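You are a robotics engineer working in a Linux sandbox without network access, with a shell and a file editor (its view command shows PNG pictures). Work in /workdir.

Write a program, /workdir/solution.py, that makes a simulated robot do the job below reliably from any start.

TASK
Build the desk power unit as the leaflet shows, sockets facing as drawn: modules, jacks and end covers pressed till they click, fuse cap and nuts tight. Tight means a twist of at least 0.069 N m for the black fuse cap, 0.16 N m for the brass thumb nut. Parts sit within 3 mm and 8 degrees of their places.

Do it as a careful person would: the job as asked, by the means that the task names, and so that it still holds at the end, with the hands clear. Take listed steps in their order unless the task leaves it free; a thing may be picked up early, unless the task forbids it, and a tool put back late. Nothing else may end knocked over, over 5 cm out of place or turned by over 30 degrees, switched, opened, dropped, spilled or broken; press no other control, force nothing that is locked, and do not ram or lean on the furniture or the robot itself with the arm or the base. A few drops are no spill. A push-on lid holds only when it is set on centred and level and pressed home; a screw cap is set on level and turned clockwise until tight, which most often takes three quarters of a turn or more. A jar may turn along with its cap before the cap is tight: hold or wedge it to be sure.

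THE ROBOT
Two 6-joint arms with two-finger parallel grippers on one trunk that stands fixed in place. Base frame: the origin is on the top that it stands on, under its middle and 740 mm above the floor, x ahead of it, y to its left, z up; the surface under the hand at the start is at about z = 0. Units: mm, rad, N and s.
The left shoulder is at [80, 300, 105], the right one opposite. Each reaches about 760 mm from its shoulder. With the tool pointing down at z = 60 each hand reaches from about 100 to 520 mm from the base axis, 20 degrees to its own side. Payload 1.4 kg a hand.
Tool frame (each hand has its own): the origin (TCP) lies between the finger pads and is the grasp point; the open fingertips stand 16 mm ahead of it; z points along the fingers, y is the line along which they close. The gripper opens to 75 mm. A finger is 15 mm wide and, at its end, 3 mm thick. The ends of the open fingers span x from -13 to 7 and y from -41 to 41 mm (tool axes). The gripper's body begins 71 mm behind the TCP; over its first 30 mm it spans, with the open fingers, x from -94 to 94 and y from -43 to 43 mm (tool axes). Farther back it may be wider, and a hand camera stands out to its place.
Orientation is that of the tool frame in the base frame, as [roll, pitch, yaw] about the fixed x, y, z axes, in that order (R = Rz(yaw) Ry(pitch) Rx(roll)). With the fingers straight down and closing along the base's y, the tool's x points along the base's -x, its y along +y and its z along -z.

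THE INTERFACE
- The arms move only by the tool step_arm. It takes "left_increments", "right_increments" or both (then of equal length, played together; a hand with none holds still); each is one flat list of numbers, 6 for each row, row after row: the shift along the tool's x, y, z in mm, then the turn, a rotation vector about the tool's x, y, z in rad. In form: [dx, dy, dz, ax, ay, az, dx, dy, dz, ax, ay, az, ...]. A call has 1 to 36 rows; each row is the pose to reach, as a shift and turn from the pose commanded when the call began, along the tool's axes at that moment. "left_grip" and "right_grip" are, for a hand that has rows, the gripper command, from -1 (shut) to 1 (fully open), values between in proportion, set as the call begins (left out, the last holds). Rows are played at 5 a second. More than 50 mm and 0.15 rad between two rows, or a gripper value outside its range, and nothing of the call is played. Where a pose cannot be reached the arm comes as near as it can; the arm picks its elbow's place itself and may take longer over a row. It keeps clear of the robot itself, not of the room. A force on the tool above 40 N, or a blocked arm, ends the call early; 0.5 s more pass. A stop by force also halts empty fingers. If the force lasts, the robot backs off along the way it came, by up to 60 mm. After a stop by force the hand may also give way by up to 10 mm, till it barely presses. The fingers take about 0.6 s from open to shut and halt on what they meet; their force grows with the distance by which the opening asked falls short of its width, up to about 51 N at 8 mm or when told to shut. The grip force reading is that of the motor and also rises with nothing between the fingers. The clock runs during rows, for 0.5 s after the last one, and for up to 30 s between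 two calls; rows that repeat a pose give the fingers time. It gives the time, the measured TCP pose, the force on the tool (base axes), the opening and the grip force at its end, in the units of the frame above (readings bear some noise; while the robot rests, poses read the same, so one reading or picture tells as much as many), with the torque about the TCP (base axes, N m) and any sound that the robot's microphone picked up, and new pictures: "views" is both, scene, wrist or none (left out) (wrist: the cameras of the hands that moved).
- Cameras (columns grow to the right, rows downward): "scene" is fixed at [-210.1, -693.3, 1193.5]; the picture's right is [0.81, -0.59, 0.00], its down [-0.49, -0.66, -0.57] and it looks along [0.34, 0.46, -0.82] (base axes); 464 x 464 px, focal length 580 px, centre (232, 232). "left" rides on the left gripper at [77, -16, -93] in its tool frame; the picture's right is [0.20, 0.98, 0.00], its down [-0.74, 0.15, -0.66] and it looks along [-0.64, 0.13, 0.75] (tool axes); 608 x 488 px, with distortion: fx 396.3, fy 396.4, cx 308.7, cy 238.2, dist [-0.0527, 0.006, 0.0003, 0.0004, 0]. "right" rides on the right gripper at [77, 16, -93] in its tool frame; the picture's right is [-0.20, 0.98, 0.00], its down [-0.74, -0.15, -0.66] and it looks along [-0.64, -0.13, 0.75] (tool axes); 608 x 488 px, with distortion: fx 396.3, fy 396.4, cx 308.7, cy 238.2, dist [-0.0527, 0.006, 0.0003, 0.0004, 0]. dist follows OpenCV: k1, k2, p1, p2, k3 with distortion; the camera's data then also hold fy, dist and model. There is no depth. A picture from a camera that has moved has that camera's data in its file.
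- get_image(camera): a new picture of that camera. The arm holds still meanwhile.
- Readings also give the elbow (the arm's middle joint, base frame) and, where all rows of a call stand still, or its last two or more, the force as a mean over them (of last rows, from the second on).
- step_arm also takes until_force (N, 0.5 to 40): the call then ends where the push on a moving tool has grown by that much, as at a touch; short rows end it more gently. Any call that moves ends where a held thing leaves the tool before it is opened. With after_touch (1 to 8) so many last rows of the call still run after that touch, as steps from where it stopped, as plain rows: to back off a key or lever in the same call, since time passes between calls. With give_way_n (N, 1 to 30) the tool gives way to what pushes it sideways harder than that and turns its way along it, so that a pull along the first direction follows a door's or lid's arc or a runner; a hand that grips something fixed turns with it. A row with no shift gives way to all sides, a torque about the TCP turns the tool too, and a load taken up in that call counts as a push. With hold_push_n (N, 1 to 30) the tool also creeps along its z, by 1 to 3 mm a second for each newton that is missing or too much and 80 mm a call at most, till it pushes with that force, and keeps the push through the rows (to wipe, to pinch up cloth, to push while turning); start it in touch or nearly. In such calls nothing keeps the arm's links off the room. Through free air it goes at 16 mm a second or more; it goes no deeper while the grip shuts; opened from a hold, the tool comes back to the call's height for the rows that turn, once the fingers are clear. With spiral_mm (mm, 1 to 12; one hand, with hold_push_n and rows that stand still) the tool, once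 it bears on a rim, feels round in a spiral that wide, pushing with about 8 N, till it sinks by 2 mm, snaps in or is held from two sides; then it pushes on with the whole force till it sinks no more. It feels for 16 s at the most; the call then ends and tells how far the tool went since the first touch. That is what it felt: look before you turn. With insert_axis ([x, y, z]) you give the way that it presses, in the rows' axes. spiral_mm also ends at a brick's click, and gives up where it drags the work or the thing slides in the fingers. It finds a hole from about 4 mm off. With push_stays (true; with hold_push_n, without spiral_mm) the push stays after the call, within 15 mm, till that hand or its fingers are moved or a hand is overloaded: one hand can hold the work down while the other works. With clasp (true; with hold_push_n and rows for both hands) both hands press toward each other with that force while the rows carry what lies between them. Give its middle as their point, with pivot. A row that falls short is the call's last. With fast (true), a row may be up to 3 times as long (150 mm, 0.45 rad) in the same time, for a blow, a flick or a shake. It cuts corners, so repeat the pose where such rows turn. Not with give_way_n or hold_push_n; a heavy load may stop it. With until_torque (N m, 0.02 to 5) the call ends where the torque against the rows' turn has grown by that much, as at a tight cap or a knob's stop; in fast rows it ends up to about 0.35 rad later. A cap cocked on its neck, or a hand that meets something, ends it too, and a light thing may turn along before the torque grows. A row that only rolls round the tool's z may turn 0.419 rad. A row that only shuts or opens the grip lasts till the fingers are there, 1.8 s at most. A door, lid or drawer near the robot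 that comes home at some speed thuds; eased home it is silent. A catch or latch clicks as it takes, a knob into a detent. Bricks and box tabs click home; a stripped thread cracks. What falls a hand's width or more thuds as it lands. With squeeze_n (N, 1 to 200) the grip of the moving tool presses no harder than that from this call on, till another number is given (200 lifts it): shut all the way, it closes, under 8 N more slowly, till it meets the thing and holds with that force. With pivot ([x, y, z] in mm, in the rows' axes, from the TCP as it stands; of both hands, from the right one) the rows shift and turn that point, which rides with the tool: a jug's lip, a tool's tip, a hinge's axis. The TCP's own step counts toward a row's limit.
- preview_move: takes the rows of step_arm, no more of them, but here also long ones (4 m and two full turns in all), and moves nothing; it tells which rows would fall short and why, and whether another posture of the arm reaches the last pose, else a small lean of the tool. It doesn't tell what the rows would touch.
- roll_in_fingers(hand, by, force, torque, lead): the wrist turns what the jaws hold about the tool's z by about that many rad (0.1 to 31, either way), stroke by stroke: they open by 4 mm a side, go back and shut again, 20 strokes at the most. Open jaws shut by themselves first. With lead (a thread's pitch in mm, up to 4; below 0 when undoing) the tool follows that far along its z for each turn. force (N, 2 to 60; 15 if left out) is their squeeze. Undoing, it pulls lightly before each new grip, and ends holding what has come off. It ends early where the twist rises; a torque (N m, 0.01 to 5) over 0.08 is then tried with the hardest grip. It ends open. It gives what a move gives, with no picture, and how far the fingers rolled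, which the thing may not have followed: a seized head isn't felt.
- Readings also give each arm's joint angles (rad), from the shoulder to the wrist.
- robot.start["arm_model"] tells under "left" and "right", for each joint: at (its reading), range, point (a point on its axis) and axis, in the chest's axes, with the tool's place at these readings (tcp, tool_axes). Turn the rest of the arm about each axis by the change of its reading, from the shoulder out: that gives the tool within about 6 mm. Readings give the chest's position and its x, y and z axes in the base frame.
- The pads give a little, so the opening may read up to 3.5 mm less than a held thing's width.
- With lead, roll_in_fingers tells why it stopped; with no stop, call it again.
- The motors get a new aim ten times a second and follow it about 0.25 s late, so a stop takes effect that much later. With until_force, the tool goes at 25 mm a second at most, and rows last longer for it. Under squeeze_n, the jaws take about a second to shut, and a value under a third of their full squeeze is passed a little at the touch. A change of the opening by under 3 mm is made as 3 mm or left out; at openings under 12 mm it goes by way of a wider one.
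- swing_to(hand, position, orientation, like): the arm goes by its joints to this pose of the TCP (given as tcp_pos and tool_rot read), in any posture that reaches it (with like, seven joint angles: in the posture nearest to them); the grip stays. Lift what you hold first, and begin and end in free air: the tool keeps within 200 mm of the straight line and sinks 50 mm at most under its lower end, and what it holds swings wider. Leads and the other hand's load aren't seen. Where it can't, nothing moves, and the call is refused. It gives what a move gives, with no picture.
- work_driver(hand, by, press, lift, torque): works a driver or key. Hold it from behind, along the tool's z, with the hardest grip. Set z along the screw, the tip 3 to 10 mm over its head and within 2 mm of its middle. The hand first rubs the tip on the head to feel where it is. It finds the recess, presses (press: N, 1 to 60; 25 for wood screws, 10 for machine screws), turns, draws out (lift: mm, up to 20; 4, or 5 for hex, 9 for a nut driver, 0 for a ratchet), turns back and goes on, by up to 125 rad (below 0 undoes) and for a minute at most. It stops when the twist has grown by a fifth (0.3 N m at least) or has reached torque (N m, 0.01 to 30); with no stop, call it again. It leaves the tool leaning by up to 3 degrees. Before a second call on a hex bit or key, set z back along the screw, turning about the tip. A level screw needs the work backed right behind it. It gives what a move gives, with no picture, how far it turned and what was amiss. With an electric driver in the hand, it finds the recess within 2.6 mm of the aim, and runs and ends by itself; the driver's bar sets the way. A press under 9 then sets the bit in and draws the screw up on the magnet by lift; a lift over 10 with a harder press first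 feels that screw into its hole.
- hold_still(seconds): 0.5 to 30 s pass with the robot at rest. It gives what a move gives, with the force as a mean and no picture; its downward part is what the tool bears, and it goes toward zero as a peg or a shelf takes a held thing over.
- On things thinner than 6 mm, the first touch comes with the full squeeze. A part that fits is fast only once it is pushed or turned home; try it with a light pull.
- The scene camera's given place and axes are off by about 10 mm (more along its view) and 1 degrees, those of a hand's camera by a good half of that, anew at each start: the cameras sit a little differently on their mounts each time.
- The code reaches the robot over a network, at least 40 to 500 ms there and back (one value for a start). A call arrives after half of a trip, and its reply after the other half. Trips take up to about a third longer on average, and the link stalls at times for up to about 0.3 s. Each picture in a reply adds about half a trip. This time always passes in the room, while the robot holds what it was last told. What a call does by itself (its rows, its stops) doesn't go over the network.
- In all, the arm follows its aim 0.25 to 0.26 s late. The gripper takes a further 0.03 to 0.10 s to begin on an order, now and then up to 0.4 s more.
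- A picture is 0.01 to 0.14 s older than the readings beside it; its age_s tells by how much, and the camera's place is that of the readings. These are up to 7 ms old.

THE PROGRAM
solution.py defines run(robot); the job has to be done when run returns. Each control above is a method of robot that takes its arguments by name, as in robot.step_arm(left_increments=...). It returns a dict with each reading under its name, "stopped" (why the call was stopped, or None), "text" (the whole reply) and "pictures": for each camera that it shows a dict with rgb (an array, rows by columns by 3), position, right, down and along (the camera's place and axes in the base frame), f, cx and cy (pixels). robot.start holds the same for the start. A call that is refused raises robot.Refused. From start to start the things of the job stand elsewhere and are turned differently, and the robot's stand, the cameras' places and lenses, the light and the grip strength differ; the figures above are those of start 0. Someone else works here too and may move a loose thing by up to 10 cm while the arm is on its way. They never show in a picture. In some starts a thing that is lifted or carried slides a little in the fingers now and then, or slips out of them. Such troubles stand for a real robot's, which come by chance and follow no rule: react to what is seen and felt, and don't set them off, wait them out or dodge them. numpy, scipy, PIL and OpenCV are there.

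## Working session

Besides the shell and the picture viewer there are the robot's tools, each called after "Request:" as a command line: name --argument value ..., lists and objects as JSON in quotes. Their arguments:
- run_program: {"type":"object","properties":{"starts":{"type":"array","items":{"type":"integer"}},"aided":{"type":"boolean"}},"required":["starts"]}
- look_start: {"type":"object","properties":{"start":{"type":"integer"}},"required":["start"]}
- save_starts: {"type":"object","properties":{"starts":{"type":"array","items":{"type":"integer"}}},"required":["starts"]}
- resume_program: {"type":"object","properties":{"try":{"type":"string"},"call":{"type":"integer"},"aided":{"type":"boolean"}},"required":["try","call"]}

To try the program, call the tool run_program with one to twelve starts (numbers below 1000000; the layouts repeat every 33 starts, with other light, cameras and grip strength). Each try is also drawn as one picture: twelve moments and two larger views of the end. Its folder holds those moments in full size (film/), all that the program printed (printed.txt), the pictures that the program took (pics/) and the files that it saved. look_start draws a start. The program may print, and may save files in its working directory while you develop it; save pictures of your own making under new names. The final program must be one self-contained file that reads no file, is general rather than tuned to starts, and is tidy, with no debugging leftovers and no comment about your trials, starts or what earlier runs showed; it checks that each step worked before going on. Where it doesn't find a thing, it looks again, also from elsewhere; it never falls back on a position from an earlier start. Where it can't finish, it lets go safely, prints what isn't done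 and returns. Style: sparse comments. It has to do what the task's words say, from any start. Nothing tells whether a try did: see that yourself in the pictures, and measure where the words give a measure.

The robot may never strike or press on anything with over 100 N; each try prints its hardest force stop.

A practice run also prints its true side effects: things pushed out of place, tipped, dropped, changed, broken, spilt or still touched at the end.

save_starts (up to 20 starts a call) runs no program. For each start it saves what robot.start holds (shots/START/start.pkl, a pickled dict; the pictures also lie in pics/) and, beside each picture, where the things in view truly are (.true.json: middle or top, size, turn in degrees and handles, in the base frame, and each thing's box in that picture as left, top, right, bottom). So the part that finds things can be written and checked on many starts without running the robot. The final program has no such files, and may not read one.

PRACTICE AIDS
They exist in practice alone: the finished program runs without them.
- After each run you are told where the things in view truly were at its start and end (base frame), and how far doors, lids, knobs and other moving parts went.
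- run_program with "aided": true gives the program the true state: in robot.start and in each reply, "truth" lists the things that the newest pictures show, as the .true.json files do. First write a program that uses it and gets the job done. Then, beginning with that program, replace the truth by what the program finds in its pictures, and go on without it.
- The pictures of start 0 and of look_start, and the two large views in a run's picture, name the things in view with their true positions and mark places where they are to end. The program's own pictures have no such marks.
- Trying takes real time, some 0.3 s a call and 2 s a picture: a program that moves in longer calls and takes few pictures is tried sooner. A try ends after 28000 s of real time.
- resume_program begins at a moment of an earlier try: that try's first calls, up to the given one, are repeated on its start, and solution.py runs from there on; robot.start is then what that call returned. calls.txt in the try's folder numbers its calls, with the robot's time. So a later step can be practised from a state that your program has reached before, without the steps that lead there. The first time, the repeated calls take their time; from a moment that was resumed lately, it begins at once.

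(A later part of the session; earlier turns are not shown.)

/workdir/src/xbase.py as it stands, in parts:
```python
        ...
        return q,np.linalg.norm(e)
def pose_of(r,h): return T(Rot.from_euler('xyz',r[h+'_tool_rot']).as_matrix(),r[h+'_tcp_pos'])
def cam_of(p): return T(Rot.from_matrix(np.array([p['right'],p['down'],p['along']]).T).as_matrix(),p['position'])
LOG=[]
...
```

```bash
cd /workdir && cat > src/10_geom.py <<'E'
"""Builds the desk power unit with two arms and their hand cameras.

The hands survey the top, and every part is found by fitting its edges to the pictures. A part is set down and
taken again until it hangs upright from a hand that reaches its place, and is then guided in by sight.
"""
import itertools
import re

import cv2
import numpy as np
from scipy import ndimage
from scipy.spatial.transform import Rotation

DEG = np.pi / 180
UP = np.array([0., 0, 1])
DOWN = np.diag([-1., 1, -1])


class Failed(Exception):
    """A step did not work out."""


# ---------------------------------------------------------------- geometry

def rot(vector):
    return cv2.Rodrigues(np.array(vector, float))[0]


def rotvec(R):
    return Rotation.from_matrix(R).as_rotvec()


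def pose(R=None, p=(0, 0, 0)):
    M = np.eye(4)
    if R is not None:
        M[:3, :3] = R
    M[:3, 3] = p
    return M


def shift(x=0., y=0., z=0.):
    return pose(p=(x, y, z))


def turn(x=0., y=0., z=0.):
    return pose(rot((x, y, z)))


def inv(M):
    return pose(M[:3, :3].T, -M[:3, :3].T @ M[:3, 3])


def apply(M, points):
    return np.asarray(points, float) @ M[:3, :3].T + M[:3, 3]


def from_twist(t):
    return pose(rot(t[3:]), t[:3])


def to_twist(M):
    return np.r_[M[:3, 3], rotvec(M[:3, :3])]


def adjoint(M):
    A = np.zeros((6, 6))
    A[:3, :3] = A[3:, 3:] = M[:3, :3]
    A[:3, 3:] = np.cross(M[:3, 3], M[:3, :3].T).T
    return A


def norm(v):
    return np.linalg.norm(v, axis=-1)


def unit(v):
    return v / np.maximum(norm(v), 1e-9)[..., None]


def between(A, B, share):
    return pose(A[:3, :3] @ rot(rotvec(A[:3, :3].T @ B[:3, :3]) * share), A[:3, 3] + (B[:3, 3] - A[:3, 3]) * share)


# ---------------------------------------------------------------- kinematics

BASES = {'left': np.array([60., 300, 105]), 'right': np.array([60., -300, 105])}
SHOULDER, UPPER_ARM, FOREARM, WRIST, BEND = 20., 264., 252.24, 74., 0.2402
WRIST_TO_TCP = np.array([44., 0, 166.3])
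LIMITS = np.array([[-2.58, -1.536, 0.44, -1.536, -1.536, -2.059], [2.58, 2.059, 3.054, 1.536, 1.536, 2.059]])


def links(side, q):
    """Frames of the six joints, then of the tool."""
    steps = (shift(*BASES[side]) @ turn(z=q[0]), shift(SHOULDER) @ turn(y=q[1]),
             shift(z=UPPER_ARM) @ turn(y=q[2] - BEND), shift(z=FOREARM) @ turn(y=q[3] + BEND - np.pi),
             shift(z=-WRIST) @ turn(x=q[4]), turn(z=q[5]), pose(DOWN, DOWN @ WRIST_TO_TCP))
    return list(itertools.accumulate(steps, np.matmul))


def forward(side, q):
    """Tool poses for one or many sets of joint angles."""
    q = np.asarray(q, float)
    a = q.reshape(-1, 6).T
    fore, pitch = a[1] + a[2] - BEND, a[1] + a[2] + a[3] - np.pi
    r = SHOULDER + UPPER_ARM * np.sin(a[1]) + FOREARM * np.sin(fore) - WRIST * np.sin(pitch)
    z = UPPER_ARM * np.cos(a[1]) + FOREARM * np.cos(fore) - WRIST * np.cos(pitch)
    R = Rotation.from_euler('ZYX', np.c_[a[0], pitch, a[4]]) * Rotation.from_rotvec(np.outer(a[5], UP))
    M = np.tile(np.eye(4), (len(r), 1, 1))
    M[:, :3, :3] = R.as_matrix() @ DOWN
    M[:, :3, 3] = BASES[side] + np.c_[r * np.cos(a[0]), r * np.sin(a[0]), z] + M[:, :3, :3] @ WRIST_TO_TCP
    return M.reshape(q.shape[:-1] + (4, 4))


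def inverse(side, M):
    """Joint angles for one or many tool poses, and how far inside their limits they lie."""
    R = M[..., :3, :3]
    w = M[..., :3, 3] - R @ WRIST_TO_TCP - BASES[side]
    R = R @ DOWN
    yaw = np.arctan2(w[..., 1], w[..., 0])
    c, s = np.cos(yaw)[..., None], np.sin(yaw)[..., None]
    out, across = c * R[..., 0, :] + s * R[..., 1, :], c * R[..., 1, :] - s * R[..., 0, :]
    pitch = np.arctan2(out[..., 2], R[..., 2, 2])
    r = norm(w[..., :2]) - SHOULDER + WRIST * np.sin(pitch)
    z = w[..., 2] + WRIST * np.cos(pitch)
    elbow = np.arccos(np.clip((r * r + z * z - UPPER_ARM ** 2 - FOREARM ** 2) / (2 * UPPER_ARM * FOREARM), -1, 1))
    lift = np.arctan2(r, z) - np.arctan2(FOREARM * np.sin(elbow), UPPER_ARM + FOREARM * np.cos(elbow))
    q = np.stack([yaw, lift, elbow + BEND, pitch + np.pi - lift - elbow - BEND,
                  -np.arcsin(np.clip(across[..., 2], -1, 1)), np.arctan2(across[..., 0], across[..., 1])], -1)
    return q, np.minimum(q - LIMITS[0], LIMITS[1] - q).min(-1)


E
cat > src/20_shapes.py <<'E'
# ---------------------------------------------------------------- shapes

COLOURS = dict(top=(105, 130, 115), finger=(52, 52, 52), black=(38, 38, 38), hole=(18, 18, 18), slate=(58, 59, 62),
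               white=(195, 195, 188), grey=(105, 107, 110), metal=(135, 136, 138), red=(165, 35, 30),
               yellow=(195, 165, 25), blue=(35, 70, 160), green=(35, 130, 50), orange=(200, 110, 30),
               purple=(110, 50, 145), brass=(140, 110, 20), wood=(165, 120, 70))
PAINTS = list(COLOURS)
PALETTE = np.array(list(COLOURS.values()), float)


def square(hx, hy, z, x=0., y=0.):
    return np.array([[x - hx, y - hy, z], [x + hx, y - hy, z], [x + hx, y + hy, z], [x - hx, y + hy, z]], float)


def circle(r, z, x=0., y=0., n=12):
    a = np.arange(n) * 2 * np.pi / n
    r = r * (1 + (np.pi / n) ** 2 / 3)
    return np.c_[x + r * np.cos(a), y + r * np.sin(a), np.full(n, float(z))]


def box(colour, hx, hy, z0, z1, x=0., y=0., chamfer=0.):
    foot = [square(hx - chamfer, hy - chamfer, z0, x, y)] if chamfer else []
    return colour, foot + [square(hx, hy, z0 + chamfer, x, y), square(hx, hy, z1, x, y)]


def turned(colour, profile, x=0.):
    return colour, [circle(r, z, x) for r, z in profile]


def facing(polygon):
    return unit(np.cross(polygon, np.roll(polygon, -1, 0)).sum(0))


class Shape:
    """Convex solids, each a stack of rings, with flat marks for holes and labels."""

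    def __init__(self, solids, marks=()):
        self.solids = [np.vstack(rings) for _, rings in solids]
        self.marks = [(PAINTS.index(colour), ring, facing(ring)) for colour, ring in marks]
        faces, paints, edges, self.starts = [], [], [], []
        for colour, rings in solids:
            first, n, last = len(faces), len(rings[0]), len(rings) - 1
            self.starts.append(first)
            faces += [rings[0][::-1], rings[-1]]
            for k, i in itertools.product(range(last + 1), range(n)):
                j, side = (i + 1) % n, first + 2 + k * n
                edges.append((rings[k][i], rings[k][j], side - n + i if k else first,
                              side + i if k < last else first + 1, False))
                if k < last:
                    faces.append(np.array([rings[k][i], rings[k][j], rings[k + 1][j], rings[k + 1][i]]))
                    edges.append((rings[k][j], rings[k + 1][j], side + i, side + j, n > 4))
            paints += [PAINTS.index(colour)] * (len(faces) - first)
        self.normals = np.array([facing(f) for f in faces])
        self.offsets = np.array([n @ f.mean(0) for n, f in zip(self.normals, faces)])
        self.paints = np.array(paints)
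        self.owner = np.searchsorted(self.starts, np.arange(len(faces)), 'right') - 1
        for _, ring, normal in self.marks:
            host = int(np.argmax(self.normals @ normal))
            edges += [(a, b, host, host, False) for a, b in zip(ring, np.roll(ring, -1, 0))]
        self.a, self.b, self.face_a, self.face_b, self.smooth = (np.array(column) for column in zip(*edges))
        self.points = np.vstack(self.solids)
        self.low, self.high = self.points.min(0), self.points.max(0)
        self.centre = (self.low + self.high) / 2
        self.radius = norm(self.points - self.centre).max()

    def cast(self, eye, rays):
        """Distance, face normal and paint where each ray first meets the shape."""
        slope = rays @ self.normals.T
        t = (self.offsets - self.normals @ eye) / np.where(np.abs(slope) < 1e-9, 1e-9, slope)
        enter = np.where(slope < 0, t, -1e9)
        near = np.maximum.reduceat(enter, self.starts, 1)
        near[(near > np.minimum.reduceat(np.where(slope < 0, 1e9, t), self.starts, 1)) | (near < 0)] = np.inf
        solid, distance = near.argmin(1), near.min(1)
        face = np.where(self.owner == solid[:, None], enter, -2e9).argmax(1)
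        paint, hit = self.paints[face], eye + rays * np.minimum(distance, 1e6)[:, None]
        for colour, ring, normal in self.marks:
            inward = np.cross(normal, np.roll(ring, -1, 0) - ring)
            inside = (hit @ inward.T > (ring * inward).sum(1)).all(1)
            paint[inside & (np.abs((hit - ring[0]) @ normal) < 0.01)] = colour
        return distance, self.normals[face], paint


E
cat > src/30_vision.py <<'E'
# ---------------------------------------------------------------- fitting edges

OPPONENT = np.array([[1 / 3, 1 / 3, 1 / 3], [0.7, -0.7, 0], [0.4, 0.4, -0.8]], np.float32)


class Node:
    """A pose that a fit may change: home, moved by `play` times an unknown of unit variance."""

    def __init__(self, at):
        self.pose = at
        self.free(np.zeros((6, 0)))

    def free(self, play):
        self.home, self.play, self.unknown = self.pose, play, np.zeros(play.shape[1])

    def update(self, step):
        self.unknown = self.unknown + step
        self.pose = self.home @ from_twist(self.play @ self.unknown)


class Body(Node):
    def __init__(self, kind, shape, at):
        super().__init__(at)
        self.kind, self.shape = kind, shape

    @property
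    def centre(self):
        return apply(self.pose, self.shape.centre)

    def loosen(self, spread, axes=None):
        """Frees the body about its centre, along the base's axes or the given ones."""
        frame = pose(axes, self.centre)
        self.free(adjoint(inv(self.pose) @ frame) * np.array(spread, float))


class View(Node):
    """One undistorted picture and the pose of its camera."""

    def __init__(self, picture, at):
        super().__init__(at)
        self.focal = np.array([picture['f'], picture.get('fy', picture['f'])])
        self.middle = np.array([picture['cx'], picture['cy']])
        K = np.array([[self.focal[0], 0, self.middle[0]], [0, self.focal[1], self.middle[1]], [0, 0, 1]])
        self.size = np.array(picture['rgb'].shape[1::-1])
        maps = cv2.initUndistortRectifyMap(K, np.array(picture.get('dist', np.zeros(5)), float), None, K,
                                           tuple(map(int, self.size)), cv2.CV_32FC1)
        image = cv2.remap(np.float32(picture['rgb']), *maps, cv2.INTER_CUBIC, borderMode=cv2.BORDER_REPLICATE)
        self.rgb = np.maximum(cv2.GaussianBlur(image, (0, 0), 0.6), 0)
        self.hand = []

    def project(self, points):
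        local = apply(inv(self.pose), points)
        return local[..., :2] / np.maximum(local[..., 2:], 1) * self.focal + self.middle

    def rays(self, pixels):
        flat = (np.asarray(pixels, float) - self.middle) / self.focal
        return unit(np.concatenate([flat, np.ones(flat.shape[:-1] + (1,))], -1)) @ self.pose[:3, :3].T

    def on_level(self, pixels, z):
        rays, eye = self.rays(pixels), self.pose[:3, 3]
        return eye + rays * (z - eye[2]) / np.minimum(rays[..., 2:], -1e-3)

    def shows(self, pixels, border=3):
        return ((pixels > border) & (pixels < self.size - 1 - border)).all(-1)

    def sample(self, pixels, image=None):
        grid = np.float32(pixels).reshape(len(pixels), -1, 2)
        image = self.rgb if image is None else image
        values = cv2.remap(image, grid, None, cv2.INTER_LINEAR, borderMode=cv2.BORDER_REPLICATE)
        return values.reshape(pixels.shape[:-1] + image.shape[2:])

    def cast(self, pixels, bodies):
        """What each pixel should show: distance, normal, paint and the index of the body (-1: the top)."""
        rays, eye = self.rays(pixels), self.pose[:3, 3]
        distance = (eye[2] + 4) / np.maximum(-rays[:, 2], 1e-3)
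        normal, paint, owner = np.tile(UP, (len(rays), 1)), np.zeros(len(rays), int), np.full(len(rays), -1)
        things = [(b.shape, b.pose) for b in bodies] + [(shape, self.pose @ at) for shape, at in self.hand]
        for index, (shape, at) in enumerate(things):
            towards = apply(at, shape.centre) - eye
            close = np.flatnonzero(towards @ towards - (rays @ towards) ** 2 < shape.radius ** 2)
            if len(close):
                d, n, p = shape.cast(apply(inv(at), eye), rays[close] @ at[:3, :3])
                first = d < distance[close]
                close = close[first]
                distance[close], normal[close], paint[close] = d[first], n[first] @ at[:3, :3].T, p[first]
                owner[close] = index
        return distance, normal, paint, owner


class Trace:
    """Points on the edges of a body that a view should show, and the edges found across them."""

    def __init__(self, view, body, scene, spacing=5., most=500):
        self.view, self.body = view, body
        shape, eye = body.shape, view.pose[:3, 3]
        front = shape.normals @ apply(inv(body.pose), eye) > shape.offsets
        one, other = front[shape.face_a], front[shape.face_b]
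        edge = np.flatnonzero(np.where(shape.smooth, one != other, one | other))
        a, b = apply(body.pose, shape.a[edge]), apply(body.pose, shape.b[edge])
        nearest = a + (b - a) * np.clip(((eye - a) * (b - a)).sum(1) / norm(b - a) ** 2, 0, 1)[:, None]
        count = np.ceil(norm(b - a) / norm(nearest - eye) * view.focal[0] / spacing - 0.3).astype(int)
        self.edge = np.repeat(edge, count)
        self.share = (np.arange(count.sum()) - np.repeat(np.cumsum(count) - count, count) + 0.5) / np.repeat(count, count)
        along = shape.b[self.edge] - shape.a[self.edge]
        self.points = shape.a[self.edge] + along * self.share[:, None]
        self.pixels = view.project(apply(body.pose, self.points))
        step = view.project(apply(body.pose, self.points + along / np.repeat(count, count)[:, None])) - self.pixels
        self.across = unit(step)[:, ::-1] * (1, -1)
        self.weight = np.minimum(norm(step) / 5, 1) / np.sqrt(1 + np.repeat(count, count) / 12)
        self.contrast = np.zeros((len(self.edge), 3))
        shown = np.flatnonzero(view.shows(self.pixels) & (self.weight > 0.08))
        self.keep(shown[::len(shown) // (2 * most) + 1])
        if len(self.edge):
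            self.drop_hidden([body] + [b for b in scene if b is not body])

    def keep(self, chosen):
        for name in ('edge', 'share', 'points', 'pixels', 'across', 'weight', 'contrast'):
            setattr(self, name, getattr(self, name)[chosen])

    def drop_hidden(self, scene):
        n = len(self.edge)
        sides = np.vstack([self.pixels + k * self.across for k in (0.4, -0.4, 2.5, -2.5)])
        distance, normal, paint, owner = (v.reshape(4, n, *v.shape[1:]) for v in self.view.cast(sides, scene))
        depth = norm(apply(self.body.pose, self.points) - self.view.pose[:3, 3])
        own = ((owner[:2] == 0) & (np.abs(distance[:2] - depth) < 0.4 + depth / 250)).any(0)
        crease = 1 - (normal[0] * normal[1]).sum(1)
        step = np.abs(distance[0] - distance[1]) > 1.5 + depth / 150
        colours = PALETTE[paint[:2]]
        self.contrast = (colours[0] - colours[1]) @ OPPONENT.T / colours.mean((0, 2))[:, None]
        self.contrast[:, 0] -= np.clip(self.contrast[:, 0], -0.45, 0.45)
        self.contrast[norm(self.contrast) < 0.3] = 0
        plain = paint[0] == paint[1]
        self.weight = self.weight * np.where(plain, np.where((crease > 0.5) | step, 0.6, 0.25), 1)
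        self.keep(own & (~plain | (crease > 0.1) | step) & (owner < len(scene)).all(0))

    def response(self, pixels, reach):
        """Strength of the edge at each whole step across, up to `reach` pixels to both sides."""
        steps = np.arange(-reach - 1, reach + 2)[:, None, None] * self.across[:, None, None, :]
        taps = np.array([-1.6, 0, 1.6])[:, None] * (self.across[:, ::-1] * (1, -1))[:, None, None, :]
        profile = self.view.sample(pixels[:, None, None, :] + steps + taps).mean(2) @ OPPONENT.T
        slope = profile[:, 2:] - profile[:, :-2]
        signed = np.maximum((slope * unit(self.contrast)[:, None]).sum(2), 0)
        strength = np.where(self.contrast.any(1)[:, None], signed, norm(slope))
        return strength, ndimage.uniform_filter1d(profile[:, 1:-1, 0], 5, axis=1) + 40

    def search(self, reach):
        strength, level = self.response(self.pixels, reach + 1)
        before, here, after = strength[:, :-2], strength[:, 1:-1], strength[:, 2:]
        peaks = np.where((here >= before) & (here > after), here / level[:, 1:-1], 0)
        best = np.argsort(-peaks, 1)[:, :4]
        offset = np.arange(-reach, reach + 1) + (after - before) / np.maximum(4 * here - 2 * before - 2 * after, 1e-6)
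        peaks = np.take_along_axis(peaks, best, 1)
        self.belief = peaks ** 2 / (peaks ** 2 + 0.05 ** 2) * (0.6 + 0.4 * np.minimum(peaks / 0.25, 1))
        self.found = (self.pixels * self.across).sum(1)[:, None] + np.take_along_axis(offset, best, 1)

    def match(self, blur):
        """Each point's distance from its edge, and the trust in it."""
        pixels = self.view.project(apply(self.body.pose, self.points))
        miss = (pixels * self.across).sum(1)[:, None] - self.found
        odds = self.belief * np.exp(-0.5 * np.minimum((miss / blur) ** 2, 50))
        total = odds.sum(1) + 1e-12
        return (odds * miss).sum(1) / total, total / (total + 0.15)

    def equations(self, blur):
        """Normal equations for a small move of the body in the camera's frame."""
        miss, trust = self.match(blur)
        local = apply(inv(self.view.pose) @ self.body.pose, self.points)
        flat = self.across * self.view.focal / local[:, 2:]
        push = np.c_[flat, -(flat * local[:, :2]).sum(1) / local[:, 2]]
        J = np.c_[push, np.cross(local, push)]
        weighted = J.T * (trust * self.weight / blur ** 2)
        return weighted @ J, weighted @ miss

    def support(self):
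        """The share of the edges that were found where they belong."""
        return float(self.match(0.9)[1] @ self.weight / (0.87 * self.weight.sum()))


def refine(traces, blurs):
    """Moves the views and bodies of the traces till the edges agree."""
    nodes = list({id(n): n for t in traces for n in (t.view, t.body)}.values())
    ends = np.cumsum([len(n.unknown) for n in nodes])
    slots = {id(n): np.arange(end - len(n.unknown), end) for n, end in zip(nodes, ends)}
    for blur in blurs:
        H, g = np.eye(ends[-1]), np.concatenate([n.unknown for n in nodes])
        for t in traces:
            h, b = t.equations(blur)
            J = np.c_[-t.view.play, adjoint(inv(t.view.pose) @ t.body.pose) @ t.body.play]
            slot = np.r_[slots[id(t.view)], slots[id(t.body)]]
            H[np.ix_(slot, slot)] += J.T @ h @ J
            g[slot] += J.T @ b
        step = -np.linalg.solve(H, g)
        for n in nodes:
            n.update(step[slots[id(n)]])


def fit(pairs, scene, reaches=(8, 3)):
    """Fits pairs of a view and a body, seeking edges ever nearer. Returns the last traces."""
    traces = []
    for reach in reaches:
        traces = [t for t in (Trace(view, body, scene) for view, body in pairs) if len(t.edge) > 5]
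        for t in traces:
            t.search(reach)
        if traces:
            refine(traces, np.geomspace(reach / 2, max(reach / 7, 0.7), 6))
    return traces


E
cat > tmp/dims.py <<'E'
D=dict(hy=22.5,head=22.,h=40.,wide=22.2,narrow=10.95,long=44.7,inx=1.7,iny=2.,ch=1.5,
 e_y=11.,e_r=3.5,p_x=9.,p_y=-7.,p_r=2.6, rk_x=7.,rk_y=13.,rk_h=43., nk_r=6.5,nk_i=3.5,nk_h=46., usb_x=6.,usb_y=2.8,usb_at=10.,
 port_p=20.,port_y=-4.,port_hx=7.8,port_hy=8.8,lab_y=14.,lab_hx=7.,lab_hy=5.,
 j_x=7.4,j_y=8.4,j_h=31.,j_ch=1.5,jp_x=5.5,jp_y=5.5,jp_at=0.,
 cap_r=10.2,cap_h=20.,cap_ch=1.,nut_r=12.2,nut_h=14.,nut_z=4.,nut_i=3.2,
 cv_x=9.,cv_y=29.,cv_h=39.,sl_x=3.5,sl_y=18.5,
 fr_x=213.,fr_y=29.,fr_h=17.,fr_ix=181.,fr_iy=23.,stud=197.,fr_r=3.7,
 b_x=231.,b_y=29.,b_z=3.,w_z=25.,w_iy=21.,w_x=213.,w_ix=178.7,div=1.3,div_z=25.,st_r=3.,st_h=52.,t_x=222.,t_hx=3.,t_hy=18.,t_h=21.,t_ch=1.5,
 bl_x=20.,bl_h=18.,bl_r=3.8,fu_r=3.15,fu_h=32.,fu_c=6.,
 f_tf=2.5,f_tb=-8.,f_tt=2.5,f_ti=0.,f_kz=-12.,f_kt=7.8,f_oz=-46.,f_ot=26.,f_bf=5.,f_bb=-62.,f_bi=4.2,f_bt=26.,f_ro=0.)
def shapes(D):
    d=type('d',(),D)
    def module(colour,hx,solids=(),marks=(),body=None):
        return Shape([box(body or colour,hx-d.inx,d.hy-d.iny,0,d.head,chamfer=d.ch),box(colour,hx,d.hy,d.head,d.h),*solids],marks)
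    pins=[('hole',circle(d.e_r,d.h,0,d.e_y))]+[('hole',circle(d.p_r,d.h,s*d.p_x,d.p_y)) for s in(1,-1)]
    S={}
    S['white socket module']=module('white',d.wide,marks=pins,body='grey')
    S['red socket module']=module('red',d.wide,marks=pins)
    S['black switch module']=module('black',d.narrow,[box('red',d.rk_x,d.rk_y,d.h,d.rk_h)])
    S['yellow fuse module']=module('yellow',d.narrow,[turned('black',[(d.nk_r,d.h),(d.nk_r,d.nk_h)])],[('hole',circle(d.nk_i,d.nk_h))])
    S['grey charger module']=module('grey',d.narrow,marks=[('hole',square(d.usb_x,d.usb_y,d.h,0,s*d.usb_at)) for s in(1,-1)])
    S['blue number module']=module('blue',d.narrow)
    cs=('blue','green','orange','purple')
    S['black data module']=module('black',d.long,marks=[m for i,c in enumerate(cs) for m in(('hole',square(d.port_hx,d.port_hy,d.h,(i-1.5)*d.port_p,d.port_y)),(c,square(d.lab_hx,d.lab_hy,d.h,(i-1.5)*d.port_p,d.lab_y)))])
    for c in cs: S[c+' data jack']=Shape([box(c,d.j_x,d.j_y,0,d.j_h,chamfer=d.j_ch)],[('hole',square(d.jp_x,d.jp_y,d.j_h,0,d.jp_at))])
    S['black fuse cap']=Shape([turned('black',[(d.cap_r,0),(d.cap_r,d.cap_h-d.cap_ch),(d.cap_r-d.cap_ch,d.cap_h)])])
    S['brass thumb nut']=Shape([turned('brass',[(7,0),(7,d.nut_z)]),turned('brass',[(d.nut_r,d.nut_z),(d.nut_r,d.nut_h)])],[('hole',circle(d.nut_i,d.nut_h))])
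    S['black end cover']=Shape([box('black',d.cv_x,d.cv_y,0,d.cv_h)],[('hole',square(d.sl_x,d.sl_y,0)[::-1])])
    S['fascia frame']=Shape([b for s in(1,-1) for b in(box('slate',(d.fr_x-d.fr_ix)/2,d.fr_y,0,d.fr_h,s*(d.fr_x+d.fr_ix)/2),box('slate',d.fr_ix,(d.fr_y-d.fr_iy)/2,0,d.fr_h,0,s*(d.fr_y+d.fr_iy)/2))],[('hole',circle(d.fr_r,d.fr_h,s*d.stud)) for s in(1,-1)])
    H=[box('metal',d.b_x,d.b_y,0,d.b_z)]
    for s in(1,-1):
        H+=[box('metal',d.w_x,(d.b_y-d.w_iy)/2,d.b_z,d.w_z,0,s*(d.b_y+d.w_iy)/2),box('metal',(d.w_x-d.w_ix)/2,d.w_iy,d.b_z,d.w_z,s*(d.w_x+d.w_ix)/2),
            turned('metal',[(d.st_r,d.w_z),(d.st_r,d.st_h-1.5),(d.st_r-1.2,d.st_h)],s*d.stud),
            ('metal',[square(d.t_hx,d.t_hy,d.b_z,s*d.t_x),square(d.t_hx,d.t_hy,d.t_h-d.t_ch*1.5,s*d.t_x),square(d.t_hx-d.t_ch,d.t_hy-d.t_ch,d.t_h,s*d.t_x)])]
    H+=[box('metal',d.div,d.w_iy,d.b_z,d.div_z,-180+22.5*k) for k in(1,2,4,6,8,10,11,15)]
    S['housing']=Shape(H)
    S['block']=Shape([box('wood',d.bl_x,d.bl_x,0,d.bl_h)])
    S['cartridge fuse']=Shape([turned('metal',[(d.fu_r,0),(d.fu_r,d.fu_c)]),turned('white',[(d.fu_r-.15,d.fu_c),(d.fu_r-.15,d.fu_h-d.fu_c)]),turned('metal',[(d.fu_r,d.fu_h-d.fu_c),(d.fu_r,d.fu_h)])])
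    def sect(z,t,s):
        k=(16-z)/78;xf,xb,yi=d.f_tf+(d.f_bf-d.f_tf)*k,d.f_tb+(d.f_bb-d.f_tb)*k,d.f_ti+(d.f_bi-d.f_ti)*k
        return square((xf-xb)/2,(t-yi)/2,z,(xf+xb)/2,s*(t+yi)/2)
    for s in(1,-1):
        R=[sect(z,t,s) for z,t in((-62,d.f_bt),(d.f_oz,d.f_ot),(d.f_kz,d.f_kt),(16,d.f_tt))]
        S[f'finger{s}']=Shape([('finger',R[:3]),('finger',R[2:])])
    return S
E
cat > tmp/lib.py <<'E'
import pickle,glob,json,time,sys
for f in ('10_geom','20_shapes','30_vision'): exec(compile(open(f'/workdir/src/{f}.py').read(),f'/workdir/src/{f}.py','exec'))
exec(open('/workdir/tmp/dims.py').read())
np.set_printoptions(precision=2,suppress=True,linewidth=200)
def pose_of(r,h): return pose(Rotation.from_euler('xyz',r[h+'_tool_rot']).as_matrix(),r[h+'_tcp_pos'])
def cam_of(p): return pose(Rotation.from_matrix(np.array([p['right'],p['down'],p['along']]).T).as_matrix(),p['position'])
def draw(view,traces,k=1,text=''):
    im=(255*np.clip(view.rgb[...,::-1]/230,0,1)**.75).astype(np.uint8)
    im=cv2.resize(im,None,fx=k,fy=k,interpolation=cv2.INTER_CUBIC)
    for t in traces:
        px=view.project(apply(t.body.pose,t.points));tr=t.match(.9)[1] if hasattr(t,'found') else np.ones(len(px))
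        for p,w in zip(px,tr): cv2.circle(im,tuple(int(v) for v in ((p+.5)*k-.5)*16),14,(0,255,0) if w>.5 else (0,0,255),-1,cv2.LINE_AA,4)
    im=im[::-1,::-1].copy();cv2.putText(im,text,(4,16),0,.5,(0,255,255),1)
    return im
def sheet(ims,c,f='/workdir/tmp/m.png',k=1):
    ims=list(ims)
    while len(ims)%c: ims.append(ims[0]*0)
    g=np.vstack([np.hstack(ims[i:i+c]) for i in range(0,len(ims),c)])
    cv2.imwrite(f,cv2.resize(g,None,fx=k,fy=k,interpolation=cv2.INTER_AREA))
def dimfit(traces,keys,sig=1.5,blur=.7,extra=None):
    # joint step over nodes + dims
    nodes=list({id(n):n for t in traces for n in(t.view,t.body)}.values())
    ends=np.cumsum([len(n.unknown) for n in nodes]);N=ends[-1]
    slots={id(n):np.arange(e-len(n.unknown),e) for n,e in zip(nodes,ends)}
    S0=shapes(D);SS=[shapes({**D,k:D[k]+.01}) for k in keys]
    H=np.diag(np.r_[np.ones(N),np.full(len(keys),1/sig**2)]);g=np.r_[np.concatenate([n.unknown for n in nodes]),np.zeros(len(keys))]
    for t in traces:
        miss,trust=t.match(blur);M=inv(t.view.pose)@t.body.pose;local=apply(M,t.points)
        flat=t.across*t.view.focal/local[:,2:];push=np.c_[flat,-(flat*local[:,:2]).sum(1)/local[:,2]]
        J=np.c_[push,np.cross(local,push)]@np.c_[-t.view.play,adjoint(M)@t.body.play]
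        P=lambda S:(s:=S[t.body.kind]).a[t.edge]*(1-t.share[:,None])+s.b[t.edge]*t.share[:,None]
        P0=P(S0);pl=push@M[:3,:3]
        J=np.c_[J,np.array([((P(S)-P0)*pl).sum(1)*100 for S in SS]).T]
        sl=np.r_[slots[id(t.view)],slots[id(t.body)],N+np.arange(len(keys))]
        W=J.T*(trust*t.weight/blur**2);H[np.ix_(sl,sl)]+=W@J;g[sl]+=W@miss
    C=np.linalg.inv(H);st=-C@g
    for n in nodes:n.update(st[slots[id(n)]])
    for k,v in zip(keys,st[N:]): D[k]+=v
    S=shapes(D)
    for t in traces:t.body.shape=S[t.body.kind]
    return S,np.sqrt(np.diag(C)[N:])
E
cat > tmp/fing.py <<'E'
exec(open('tmp/lib.py').read())
S=shapes(D)
class Shared:
    pass
groups=[]
for run in ('007_start0','007_start11','007_start17'):
    L=pickle.load(open(f'runs/{run}/log.pkl','rb'))
    for h in('left','right'):
        E=[e for e in L if e.get('h')==h and e['r']['pictures']]
        groups.append((run,h,[(e['r']['pictures'][h],e['r'][h+'_finger_gap'],inv(pose_of(e['r'],h))@cam_of(e['r']['pictures'][h])) for e in E[:3]+E[8:9]]))
# one view node per group; pictures swapped in for the search
G=[]
for run,h,P in groups:
    v=View(P[0][0],P[0][2]);v.free(adjoint(inv(v.pose)@shift(z=-20))*np.array([5,5,5,.05,.05,.05]))
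    G.append((run,h,v,[(View(p,v.pose).rgb,[Body(f'finger{s}',S[f'finger{s}'],shift(y=s*g/2)) for s in(1,-1)]) for p,g,_ in P]))
import types
def nofloor(self,px,b):
    old=self.pose;self.pose=shift(z=1e4)@old
    r=View.cast(self,px,[types.SimpleNamespace(shape=x.shape,pose=shift(z=1e4)@x.pose) for x in b]);self.pose=old;return r
def go(reach):
    A=[]
    for run,h,v,P in G:
        v.cast=types.MethodType(nofloor,v);T=[]
        for rgb,B in P:
            v.rgb=rgb
            for b in B:
                t=Trace(v,b,B);t.keep(t.contrast.any(1)&(t.points[:,2]>-44));t.search(reach);t.rgb=rgb;T.append(t)
        refine(T,np.geomspace(reach/2,max(reach/7,.7),6));A+=T
    return A
for r in(40,20,10):A=go(r)
keys=[k for k in D if k[:2]=='f_' and k not in('f_ro','f_bt','f_oz')]
for i in range(10):
    A=go(6 if i<4 else 3);S,sd=dimfit(A,keys,blur=2 if i<4 else .8)
print({k:(round(D[k],2),round(s,2)) for k,s in zip(keys,sd)})
A=go(3);ims=[]
for run,h,v,P in G:
    T=[t for t in A if t.view is v];x=to_twist(inv(v.home)@v.pose);y=to_twist(v.home@inv(v.pose))
    print(run,h,x[:3],x[3:]/DEG,'tool',y[:3],y[3:]/DEG,np.array([t.support() for t in T]))
    for k in(0,4):
        v.rgb=T[k].rgb;ims.append(draw(v,T[k:k+2]))
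sheet(ims[:6],3)
E
time python3 tmp/fing.py
```

```text
{'f_tf': (np.float64(4.74), np.float64(0.81)), 'f_tb': (np.float64(-8.51), np.float64(0.82)), 'f_tt': (np.float64(2.05), np.float64(0.05)), 'f_ti': (np.float64(-0.59), np.float64(0.05)), 'f_kz': (np.float64(-10.64), np.float64(0.2)), 'f_kt': (np.float64(6.51), np.float64(0.06)), 'f_ot': (np.float64(20.72), np.float64(0.11)), 'f_bf': (np.float64(8.97), np.float64(0.75)), 'f_bb': (np.float64(-72.44), np.float64(1.0)), 'f_bi': (np.float64(3.18), np.float64(0.11))}
007_start0 left [ 1.32 -2.73  0.74] [-2.56 -0.34 -0.9 ] tool [ 2.43 -1.08  1.2 ] [-0.32  2.68  0.45] [0.67 0.96 0.76 0.61 0.8  0.96 0.84 0.91]
007_start0 right [ 0.06 -7.39  2.64] [-2.2   0.98  0.61] tool [-0.05 -2.11 -3.76] [0.67 2.38 0.18] [0.87 0.96 0.71 0.87 0.97 0.95 0.87 0.96]
007_start11 left [ 2.51 -4.06 -0.59] [-2.32 -0.98  0.26] tool [ 0.24 -0.44  1.06] [-0.09  2.39 -0.84] [0.93 0.78 0.85 0.68 0.92 0.86 0.84 0.98]
007_start11 right [-3.81 -1.99  0.84] [-1.67  0.55  0.73] tool [1.16 2.92 0.37] [ 0.54  1.81 -0.19] [0.95 0.95 0.69 0.84 0.98 0.9  0.98 0.93]
007_start17 left [ 5.75 -4.87  9.45] [-2.13 -0.67 -0.03] tool [ 4.64 -5.49 -7.49] [-0.08  2.19 -0.42] [0.61 0.85 0.63 0.68 0.68 0.97 0.76 0.97]
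007_start17 right [ -4.65  -1.75 -13.44] [-2.24  0.88  0.18] tool [-6.59  1.31 12.37] [0.31 2.36 0.44] [0.92 0.58 0.82 0.54 0.98 0.75 0.98 0.91]
real	0m6.180s
user	0m5.862s
sys	0m0.424s
```

View /workdir/tmp/m.png

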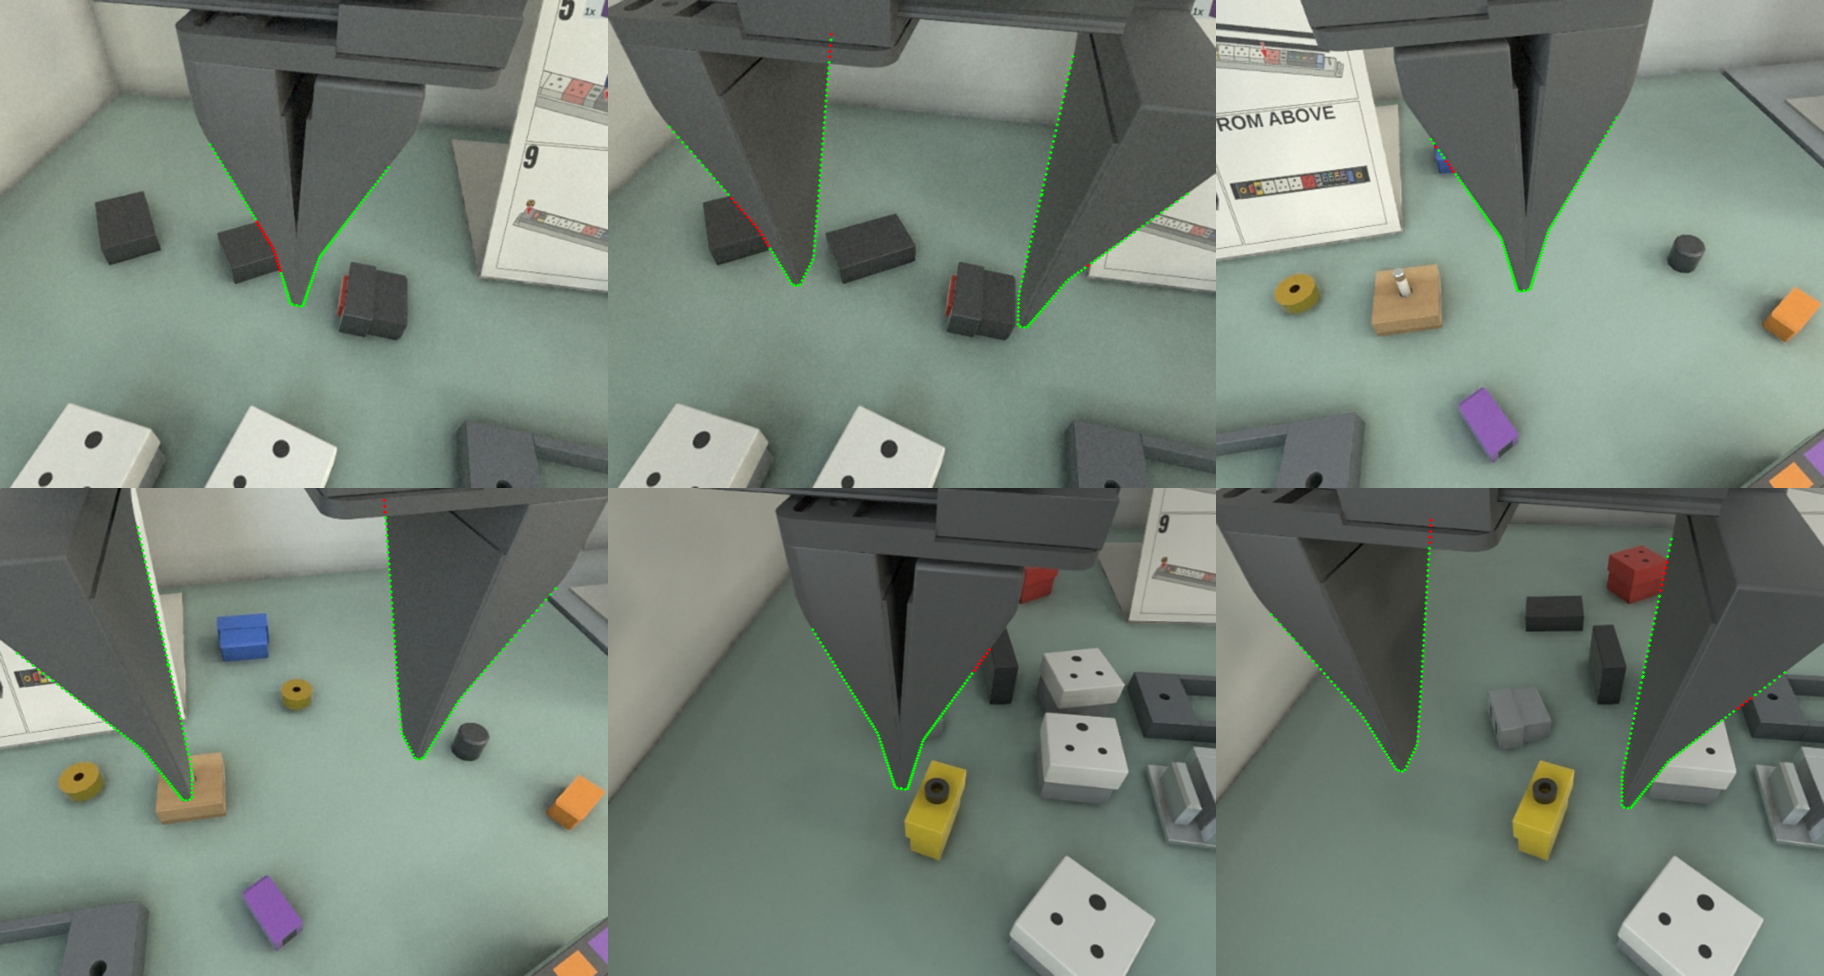

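```bash
cd /workdir && python3 - <<'E'
s=open('src/30_vision.py').read()
a=s.index('class Node:');b=s.index('class Body(Node)')
s=s[:a]+'''class Unknown:
    """Numbers that a fit finds, each expected near zero with unit spread."""

    def __init__(self, size):
        self.value = np.zeros(size)


class Node:
    """A pose that a fit may change: its home, moved by a matrix times each of its unknowns."""

    def __init__(self, at):
        self.place(at)

    def place(self, at):
        self.home, self.pose, self.terms = at, at, []

    def free(self, play, unknown=None):
        self.terms.append((unknown or Unknown(play.shape[1]), play))
        self.update()

    def update(self):
        if self.terms:
            self.pose = self.home @ from_twist(sum(play @ unknown.value for unknown, play in self.terms))


'''+s[b:]
s=s.replace('''        frame = pose(axes, self.centre)
        self.free(adjoint(inv(self.pose) @ frame) * np.array(spread, float))''','''        self.place(self.pose)
        spread = np.array(spread, float)
        self.free((adjoint(inv(self.pose) @ pose(axes, self.centre)) * spread)[:, spread > 0])''')
a=s.index('def refine(');b=s.index('def fit(')
s=s[:a]+'''def refine(traces, blurs):
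    """Moves the views and bodies of the traces till the edges agree."""
    nodes = list(dict.fromkeys(n for t in traces for n in (t.view, t.body)))
    unknowns = list(dict.fromkeys(u for n in nodes for u, _ in n.terms))
    if not unknowns:
        return
    ends = np.cumsum([len(u.value) for u in unknowns])
    slots = {u: np.arange(end - len(u.value), end) for u, end in zip(unknowns, ends)}
    for blur in blurs:
        H, g = np.eye(ends[-1]), np.concatenate([u.value for u in unknowns])
        for t in traces:
            if t.view.terms or t.body.terms:
                h, b = t.equations(blur)
                carry = adjoint(inv(t.view.pose) @ t.body.pose)
                J = np.hstack([-play for _, play in t.view.terms] + [carry @ play for _, play in t.body.terms])
                slot = np.concatenate([slots[u] for u, _ in t.view.terms + t.body.terms])
                np.add.at(H, np.ix_(slot, slot), J.T @ h @ J)
                np.add.at(g, slot, J.T @ b)
        step = -np.linalg.solve(H, g)
        for u in unknowns:
            u.value = u.value + step[slots[u]]
        for n in nodes:
            n.update()


'''+s[b:]
open('src/30_vision.py','w').write(s)
s=open('tmp/lib.py').read()
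s=s.replace('''    nodes=list({id(n):n for t in traces for n in(t.view,t.body)}.values())
    ends=np.cumsum([len(n.unknown) for n in nodes]);N=ends[-1]
    slots={id(n):np.arange(e-len(n.unknown),e) for n,e in zip(nodes,ends)}''','''    nodes=list(dict.fromkeys(n for t in traces for n in(t.view,t.body)))
    U=list(dict.fromkeys(u for n in nodes for u,_ in n.terms))
    ends=np.cumsum([len(u.value) for u in U]);N=ends[-1]
    slots={u:np.arange(e-len(u.value),e) for u,e in zip(U,ends)}''')
s=s.replace('[n.unknown for n in nodes]','[u.value for u in U]').replace('np.c_[-t.view.play,adjoint(M)@t.body.play]','np.hstack([-p for _,p in t.view.terms]+[adjoint(M)@p for _,p in t.body.terms])').replace('slots[id(t.view)],slots[id(t.body)]','np.concatenate([slots[u] for u,_ in t.view.terms+t.body.terms])').replace('    for n in nodes:n.update(st[slots[id(n)]])','    for u in U:u.value=u.value+st[slots[u]]\n    for n in nodes:n.update()')
open('tmp/lib.py','w').write(s)
s=open('tmp/dims.py').read()
s=s.replace("        S[f'finger{s}']","        R[3][[0,3],2]+=d.f_ro\n        S[f'finger{s}']").replace("(16,d.f_tt)","(d.f_z,d.f_tt)").replace("f_ro=0.","f_ro=-.5,f_z=16.").replace("f_ot=26.","f_ot=21.").replace("f_bb=-62.","f_bb=-70.")
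open('tmp/dims.py','w').write(s)
E
cat > tmp/fing.py <<'E'
exec(open('tmp/lib.py').read())
S=shapes(D)
groups=[]
for run in ('007_start0','007_start11','007_start17'):
    L=pickle.load(open(f'runs/{run}/log.pkl','rb'))
    for h in('left','right'):
        E=[e for e in L if e.get('h')==h and e['r']['pictures']]
        groups.append((run,h,[e['r'] for e in E[:3]+E[8:9]]))
for s in range(1,35):
    r=pickle.load(open(f'shots/{s}/start.pkl','rb'))
    groups+=[(s,h,[r]) for h in('left','right')]
G=[]
for run,h,R in groups:
    u=Unknown(6);P=[]
    for r in R:
        v=View(r['pictures'][h],cam_of(r['pictures'][h]));v.free(np.diag([3,3,7,.012,.012,.012]),u)
        P.append((v,[Body(f'finger{s}',S[f'finger{s}'],pose_of(r,h)@shift(y=s*r[h+'_finger_gap']/2)) for s in(1,-1)]))
    G.append((run,h,u,P))
def go(reach):
    A=[]
    for run,h,u,P in G:
        T=[]
        for v,B in P:
            for b in B:
                t=Trace(v,b,B);t.keep(t.contrast.any(1)&(t.points[:,2]>-38));t.search(reach);T.append(t)
        refine(T,np.geomspace(reach/2,max(reach/7,.7),6));A+=T
    return A
for r in(40,20,10):A=go(r)
keys=[k for k in D if k[:2]=='f_' and k not in('f_bt','f_oz')]
for i in range(10):
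    A=go(6 if i<4 else 3);S,sd=dimfit(A,keys,blur=2 if i<4 else .8)
print({k:(round(float(D[k]),2),round(float(s),2)) for k,s in zip(keys,sd)})
A=go(3)
U=np.array([u.value*[3,3,7,.012/DEG,.012/DEG,.012/DEG] for _,_,u,_ in G]);print(U[:6],U[::2].mean(0),U[1::2].mean(0),U.std(0),np.abs(U).max(0),sep='\n')
print(np.sort([t.support() for t in A])[:20])
pickle.dump(({(run,h):u.value*[3,3,7,.012,.012,.012] for run,h,u,_ in G},D),open('tmp/mounts.pkl','wb'))
E
time python3 tmp/fing.py
```

```text
{'f_tf': (6.47, 0.43), 'f_tb': (-4.32, 0.68), 'f_tt': (2.04, 0.04), 'f_ti': (-1.06, 0.05), 'f_kz': (-12.98, 0.45), 'f_kt': (6.51, 0.04), 'f_ot': (19.81, 0.2), 'f_bf': (7.61, 0.42), 'f_bb': (-72.08, 0.71), 'f_bi': (2.87, 0.07), 'f_ro': (-1.66, 0.09), 'f_z': (13.64, 0.46)}
[[  0.14   2.44  -1.54  -0.42   0.37  -0.59]
 [  1.6   -2.62   0.63  -0.2    0.07   0.32]
 [  1.67   0.98  -2.61  -0.26  -0.5    0.57]
 [ -3.83   3.12  -0.25   0.6    0.47   0.25]
 [  5.35  -0.44   7.31  -0.16  -0.37   0.31]
 [ -3.84   3.64 -15.3   -0.15   0.44  -0.11]]
[ 1.44  0.46  1.37 -0.08 -0.18  0.05]
[-1.74  0.12  1.09 -0.03  0.44 -0.03]
[3.26 3.29 7.31 0.35 0.46 0.38]
[ 9.43  8.34 19.31  1.05  1.27  1.1 ]
[0.08 0.08 0.1  0.42 0.45 0.49 0.5  0.53 0.53 0.55 0.59 0.59 0.6  0.6  0.6  0.61 0.62 0.63 0.65 0.67]
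real	0m14.220s
user	0m14.435s
sys	0m0.814s
```

```bash
cd /workdir && cat >> tmp/dims.py <<'E'
D.update(f_tf=6.47,f_tb=-4.32,f_tt=2.04,f_ti=-1.06,f_kz=-12.98,f_kt=6.51,f_ot=19.81,f_bf=7.61,f_bb=-72.08,f_bi=2.87,f_ro=-1.66,f_z=13.64,f_bt=22.)
E
cat >> tmp/lib.py <<'E'
PALM=Shape([box('finger',52,70,-100,-60,x=-42)])
def handof(S,mount,gap): return [(S[f'finger{s}'],inv(mount)@shift(y=s*gap/2)) for s in(1,-1)]+[(PALM,inv(mount))]
def jac(side,q,at):
    F=links(side,q);ax=[2,1,1,1,0,2]
    return np.array([adjoint(inv(at)@F[i])[:,3+ax[i]] for i in range(6)]).T
def truth_body(o,S,k=0):
    sh=S[o['name']]
    R=turn(z=o['yaw']*DEG+k*np.pi/2)@turn(y=o['tilt']*DEG)
    return Body(o['name'],sh,shift(*o['centre'])@R@shift(*-sh.centre))
def drop(b):
    b.place(shift(z=-apply(b.pose,b.shape.points)[:,2].min())@b.pose);return b
E
cat > tmp/w0.py <<'E'
exec(open('tmp/lib.py').read())
S=shapes(D);MT,_=pickle.load(open('tmp/mounts.pkl','rb'))
run='007_start0'
L=pickle.load(open(f'runs/{run}/log.pkl','rb'));ims=[]
for i in(3,5,8,14,31,36,41,49,73):
    e=L[i];h=e['h'];r=e['r'];p=r['pictures'][h]
    v=View(p,cam_of(p)@from_twist(MT[run,h]));v.hand=handof(S,inv(pose_of(r,h))@v.pose,r[h+'_finger_gap'])
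    B=[truth_body(o,S) for o in r['truth']]
    t0=time.time();T=[Trace(v,b,B) for b in B];print(time.time()-t0)
    ims.append(draw(v,T,text=str(i)))
sheet(ims,3)
E
python3 tmp/w0.py
```

```text
0.008840084075927734
0.021273136138916016
0.024304628372192383
0.012796640396118164
0.01889967918395996
0.008283376693725586
0.0245664119720459
0.0073969364166259766
0.018993854522705078
```

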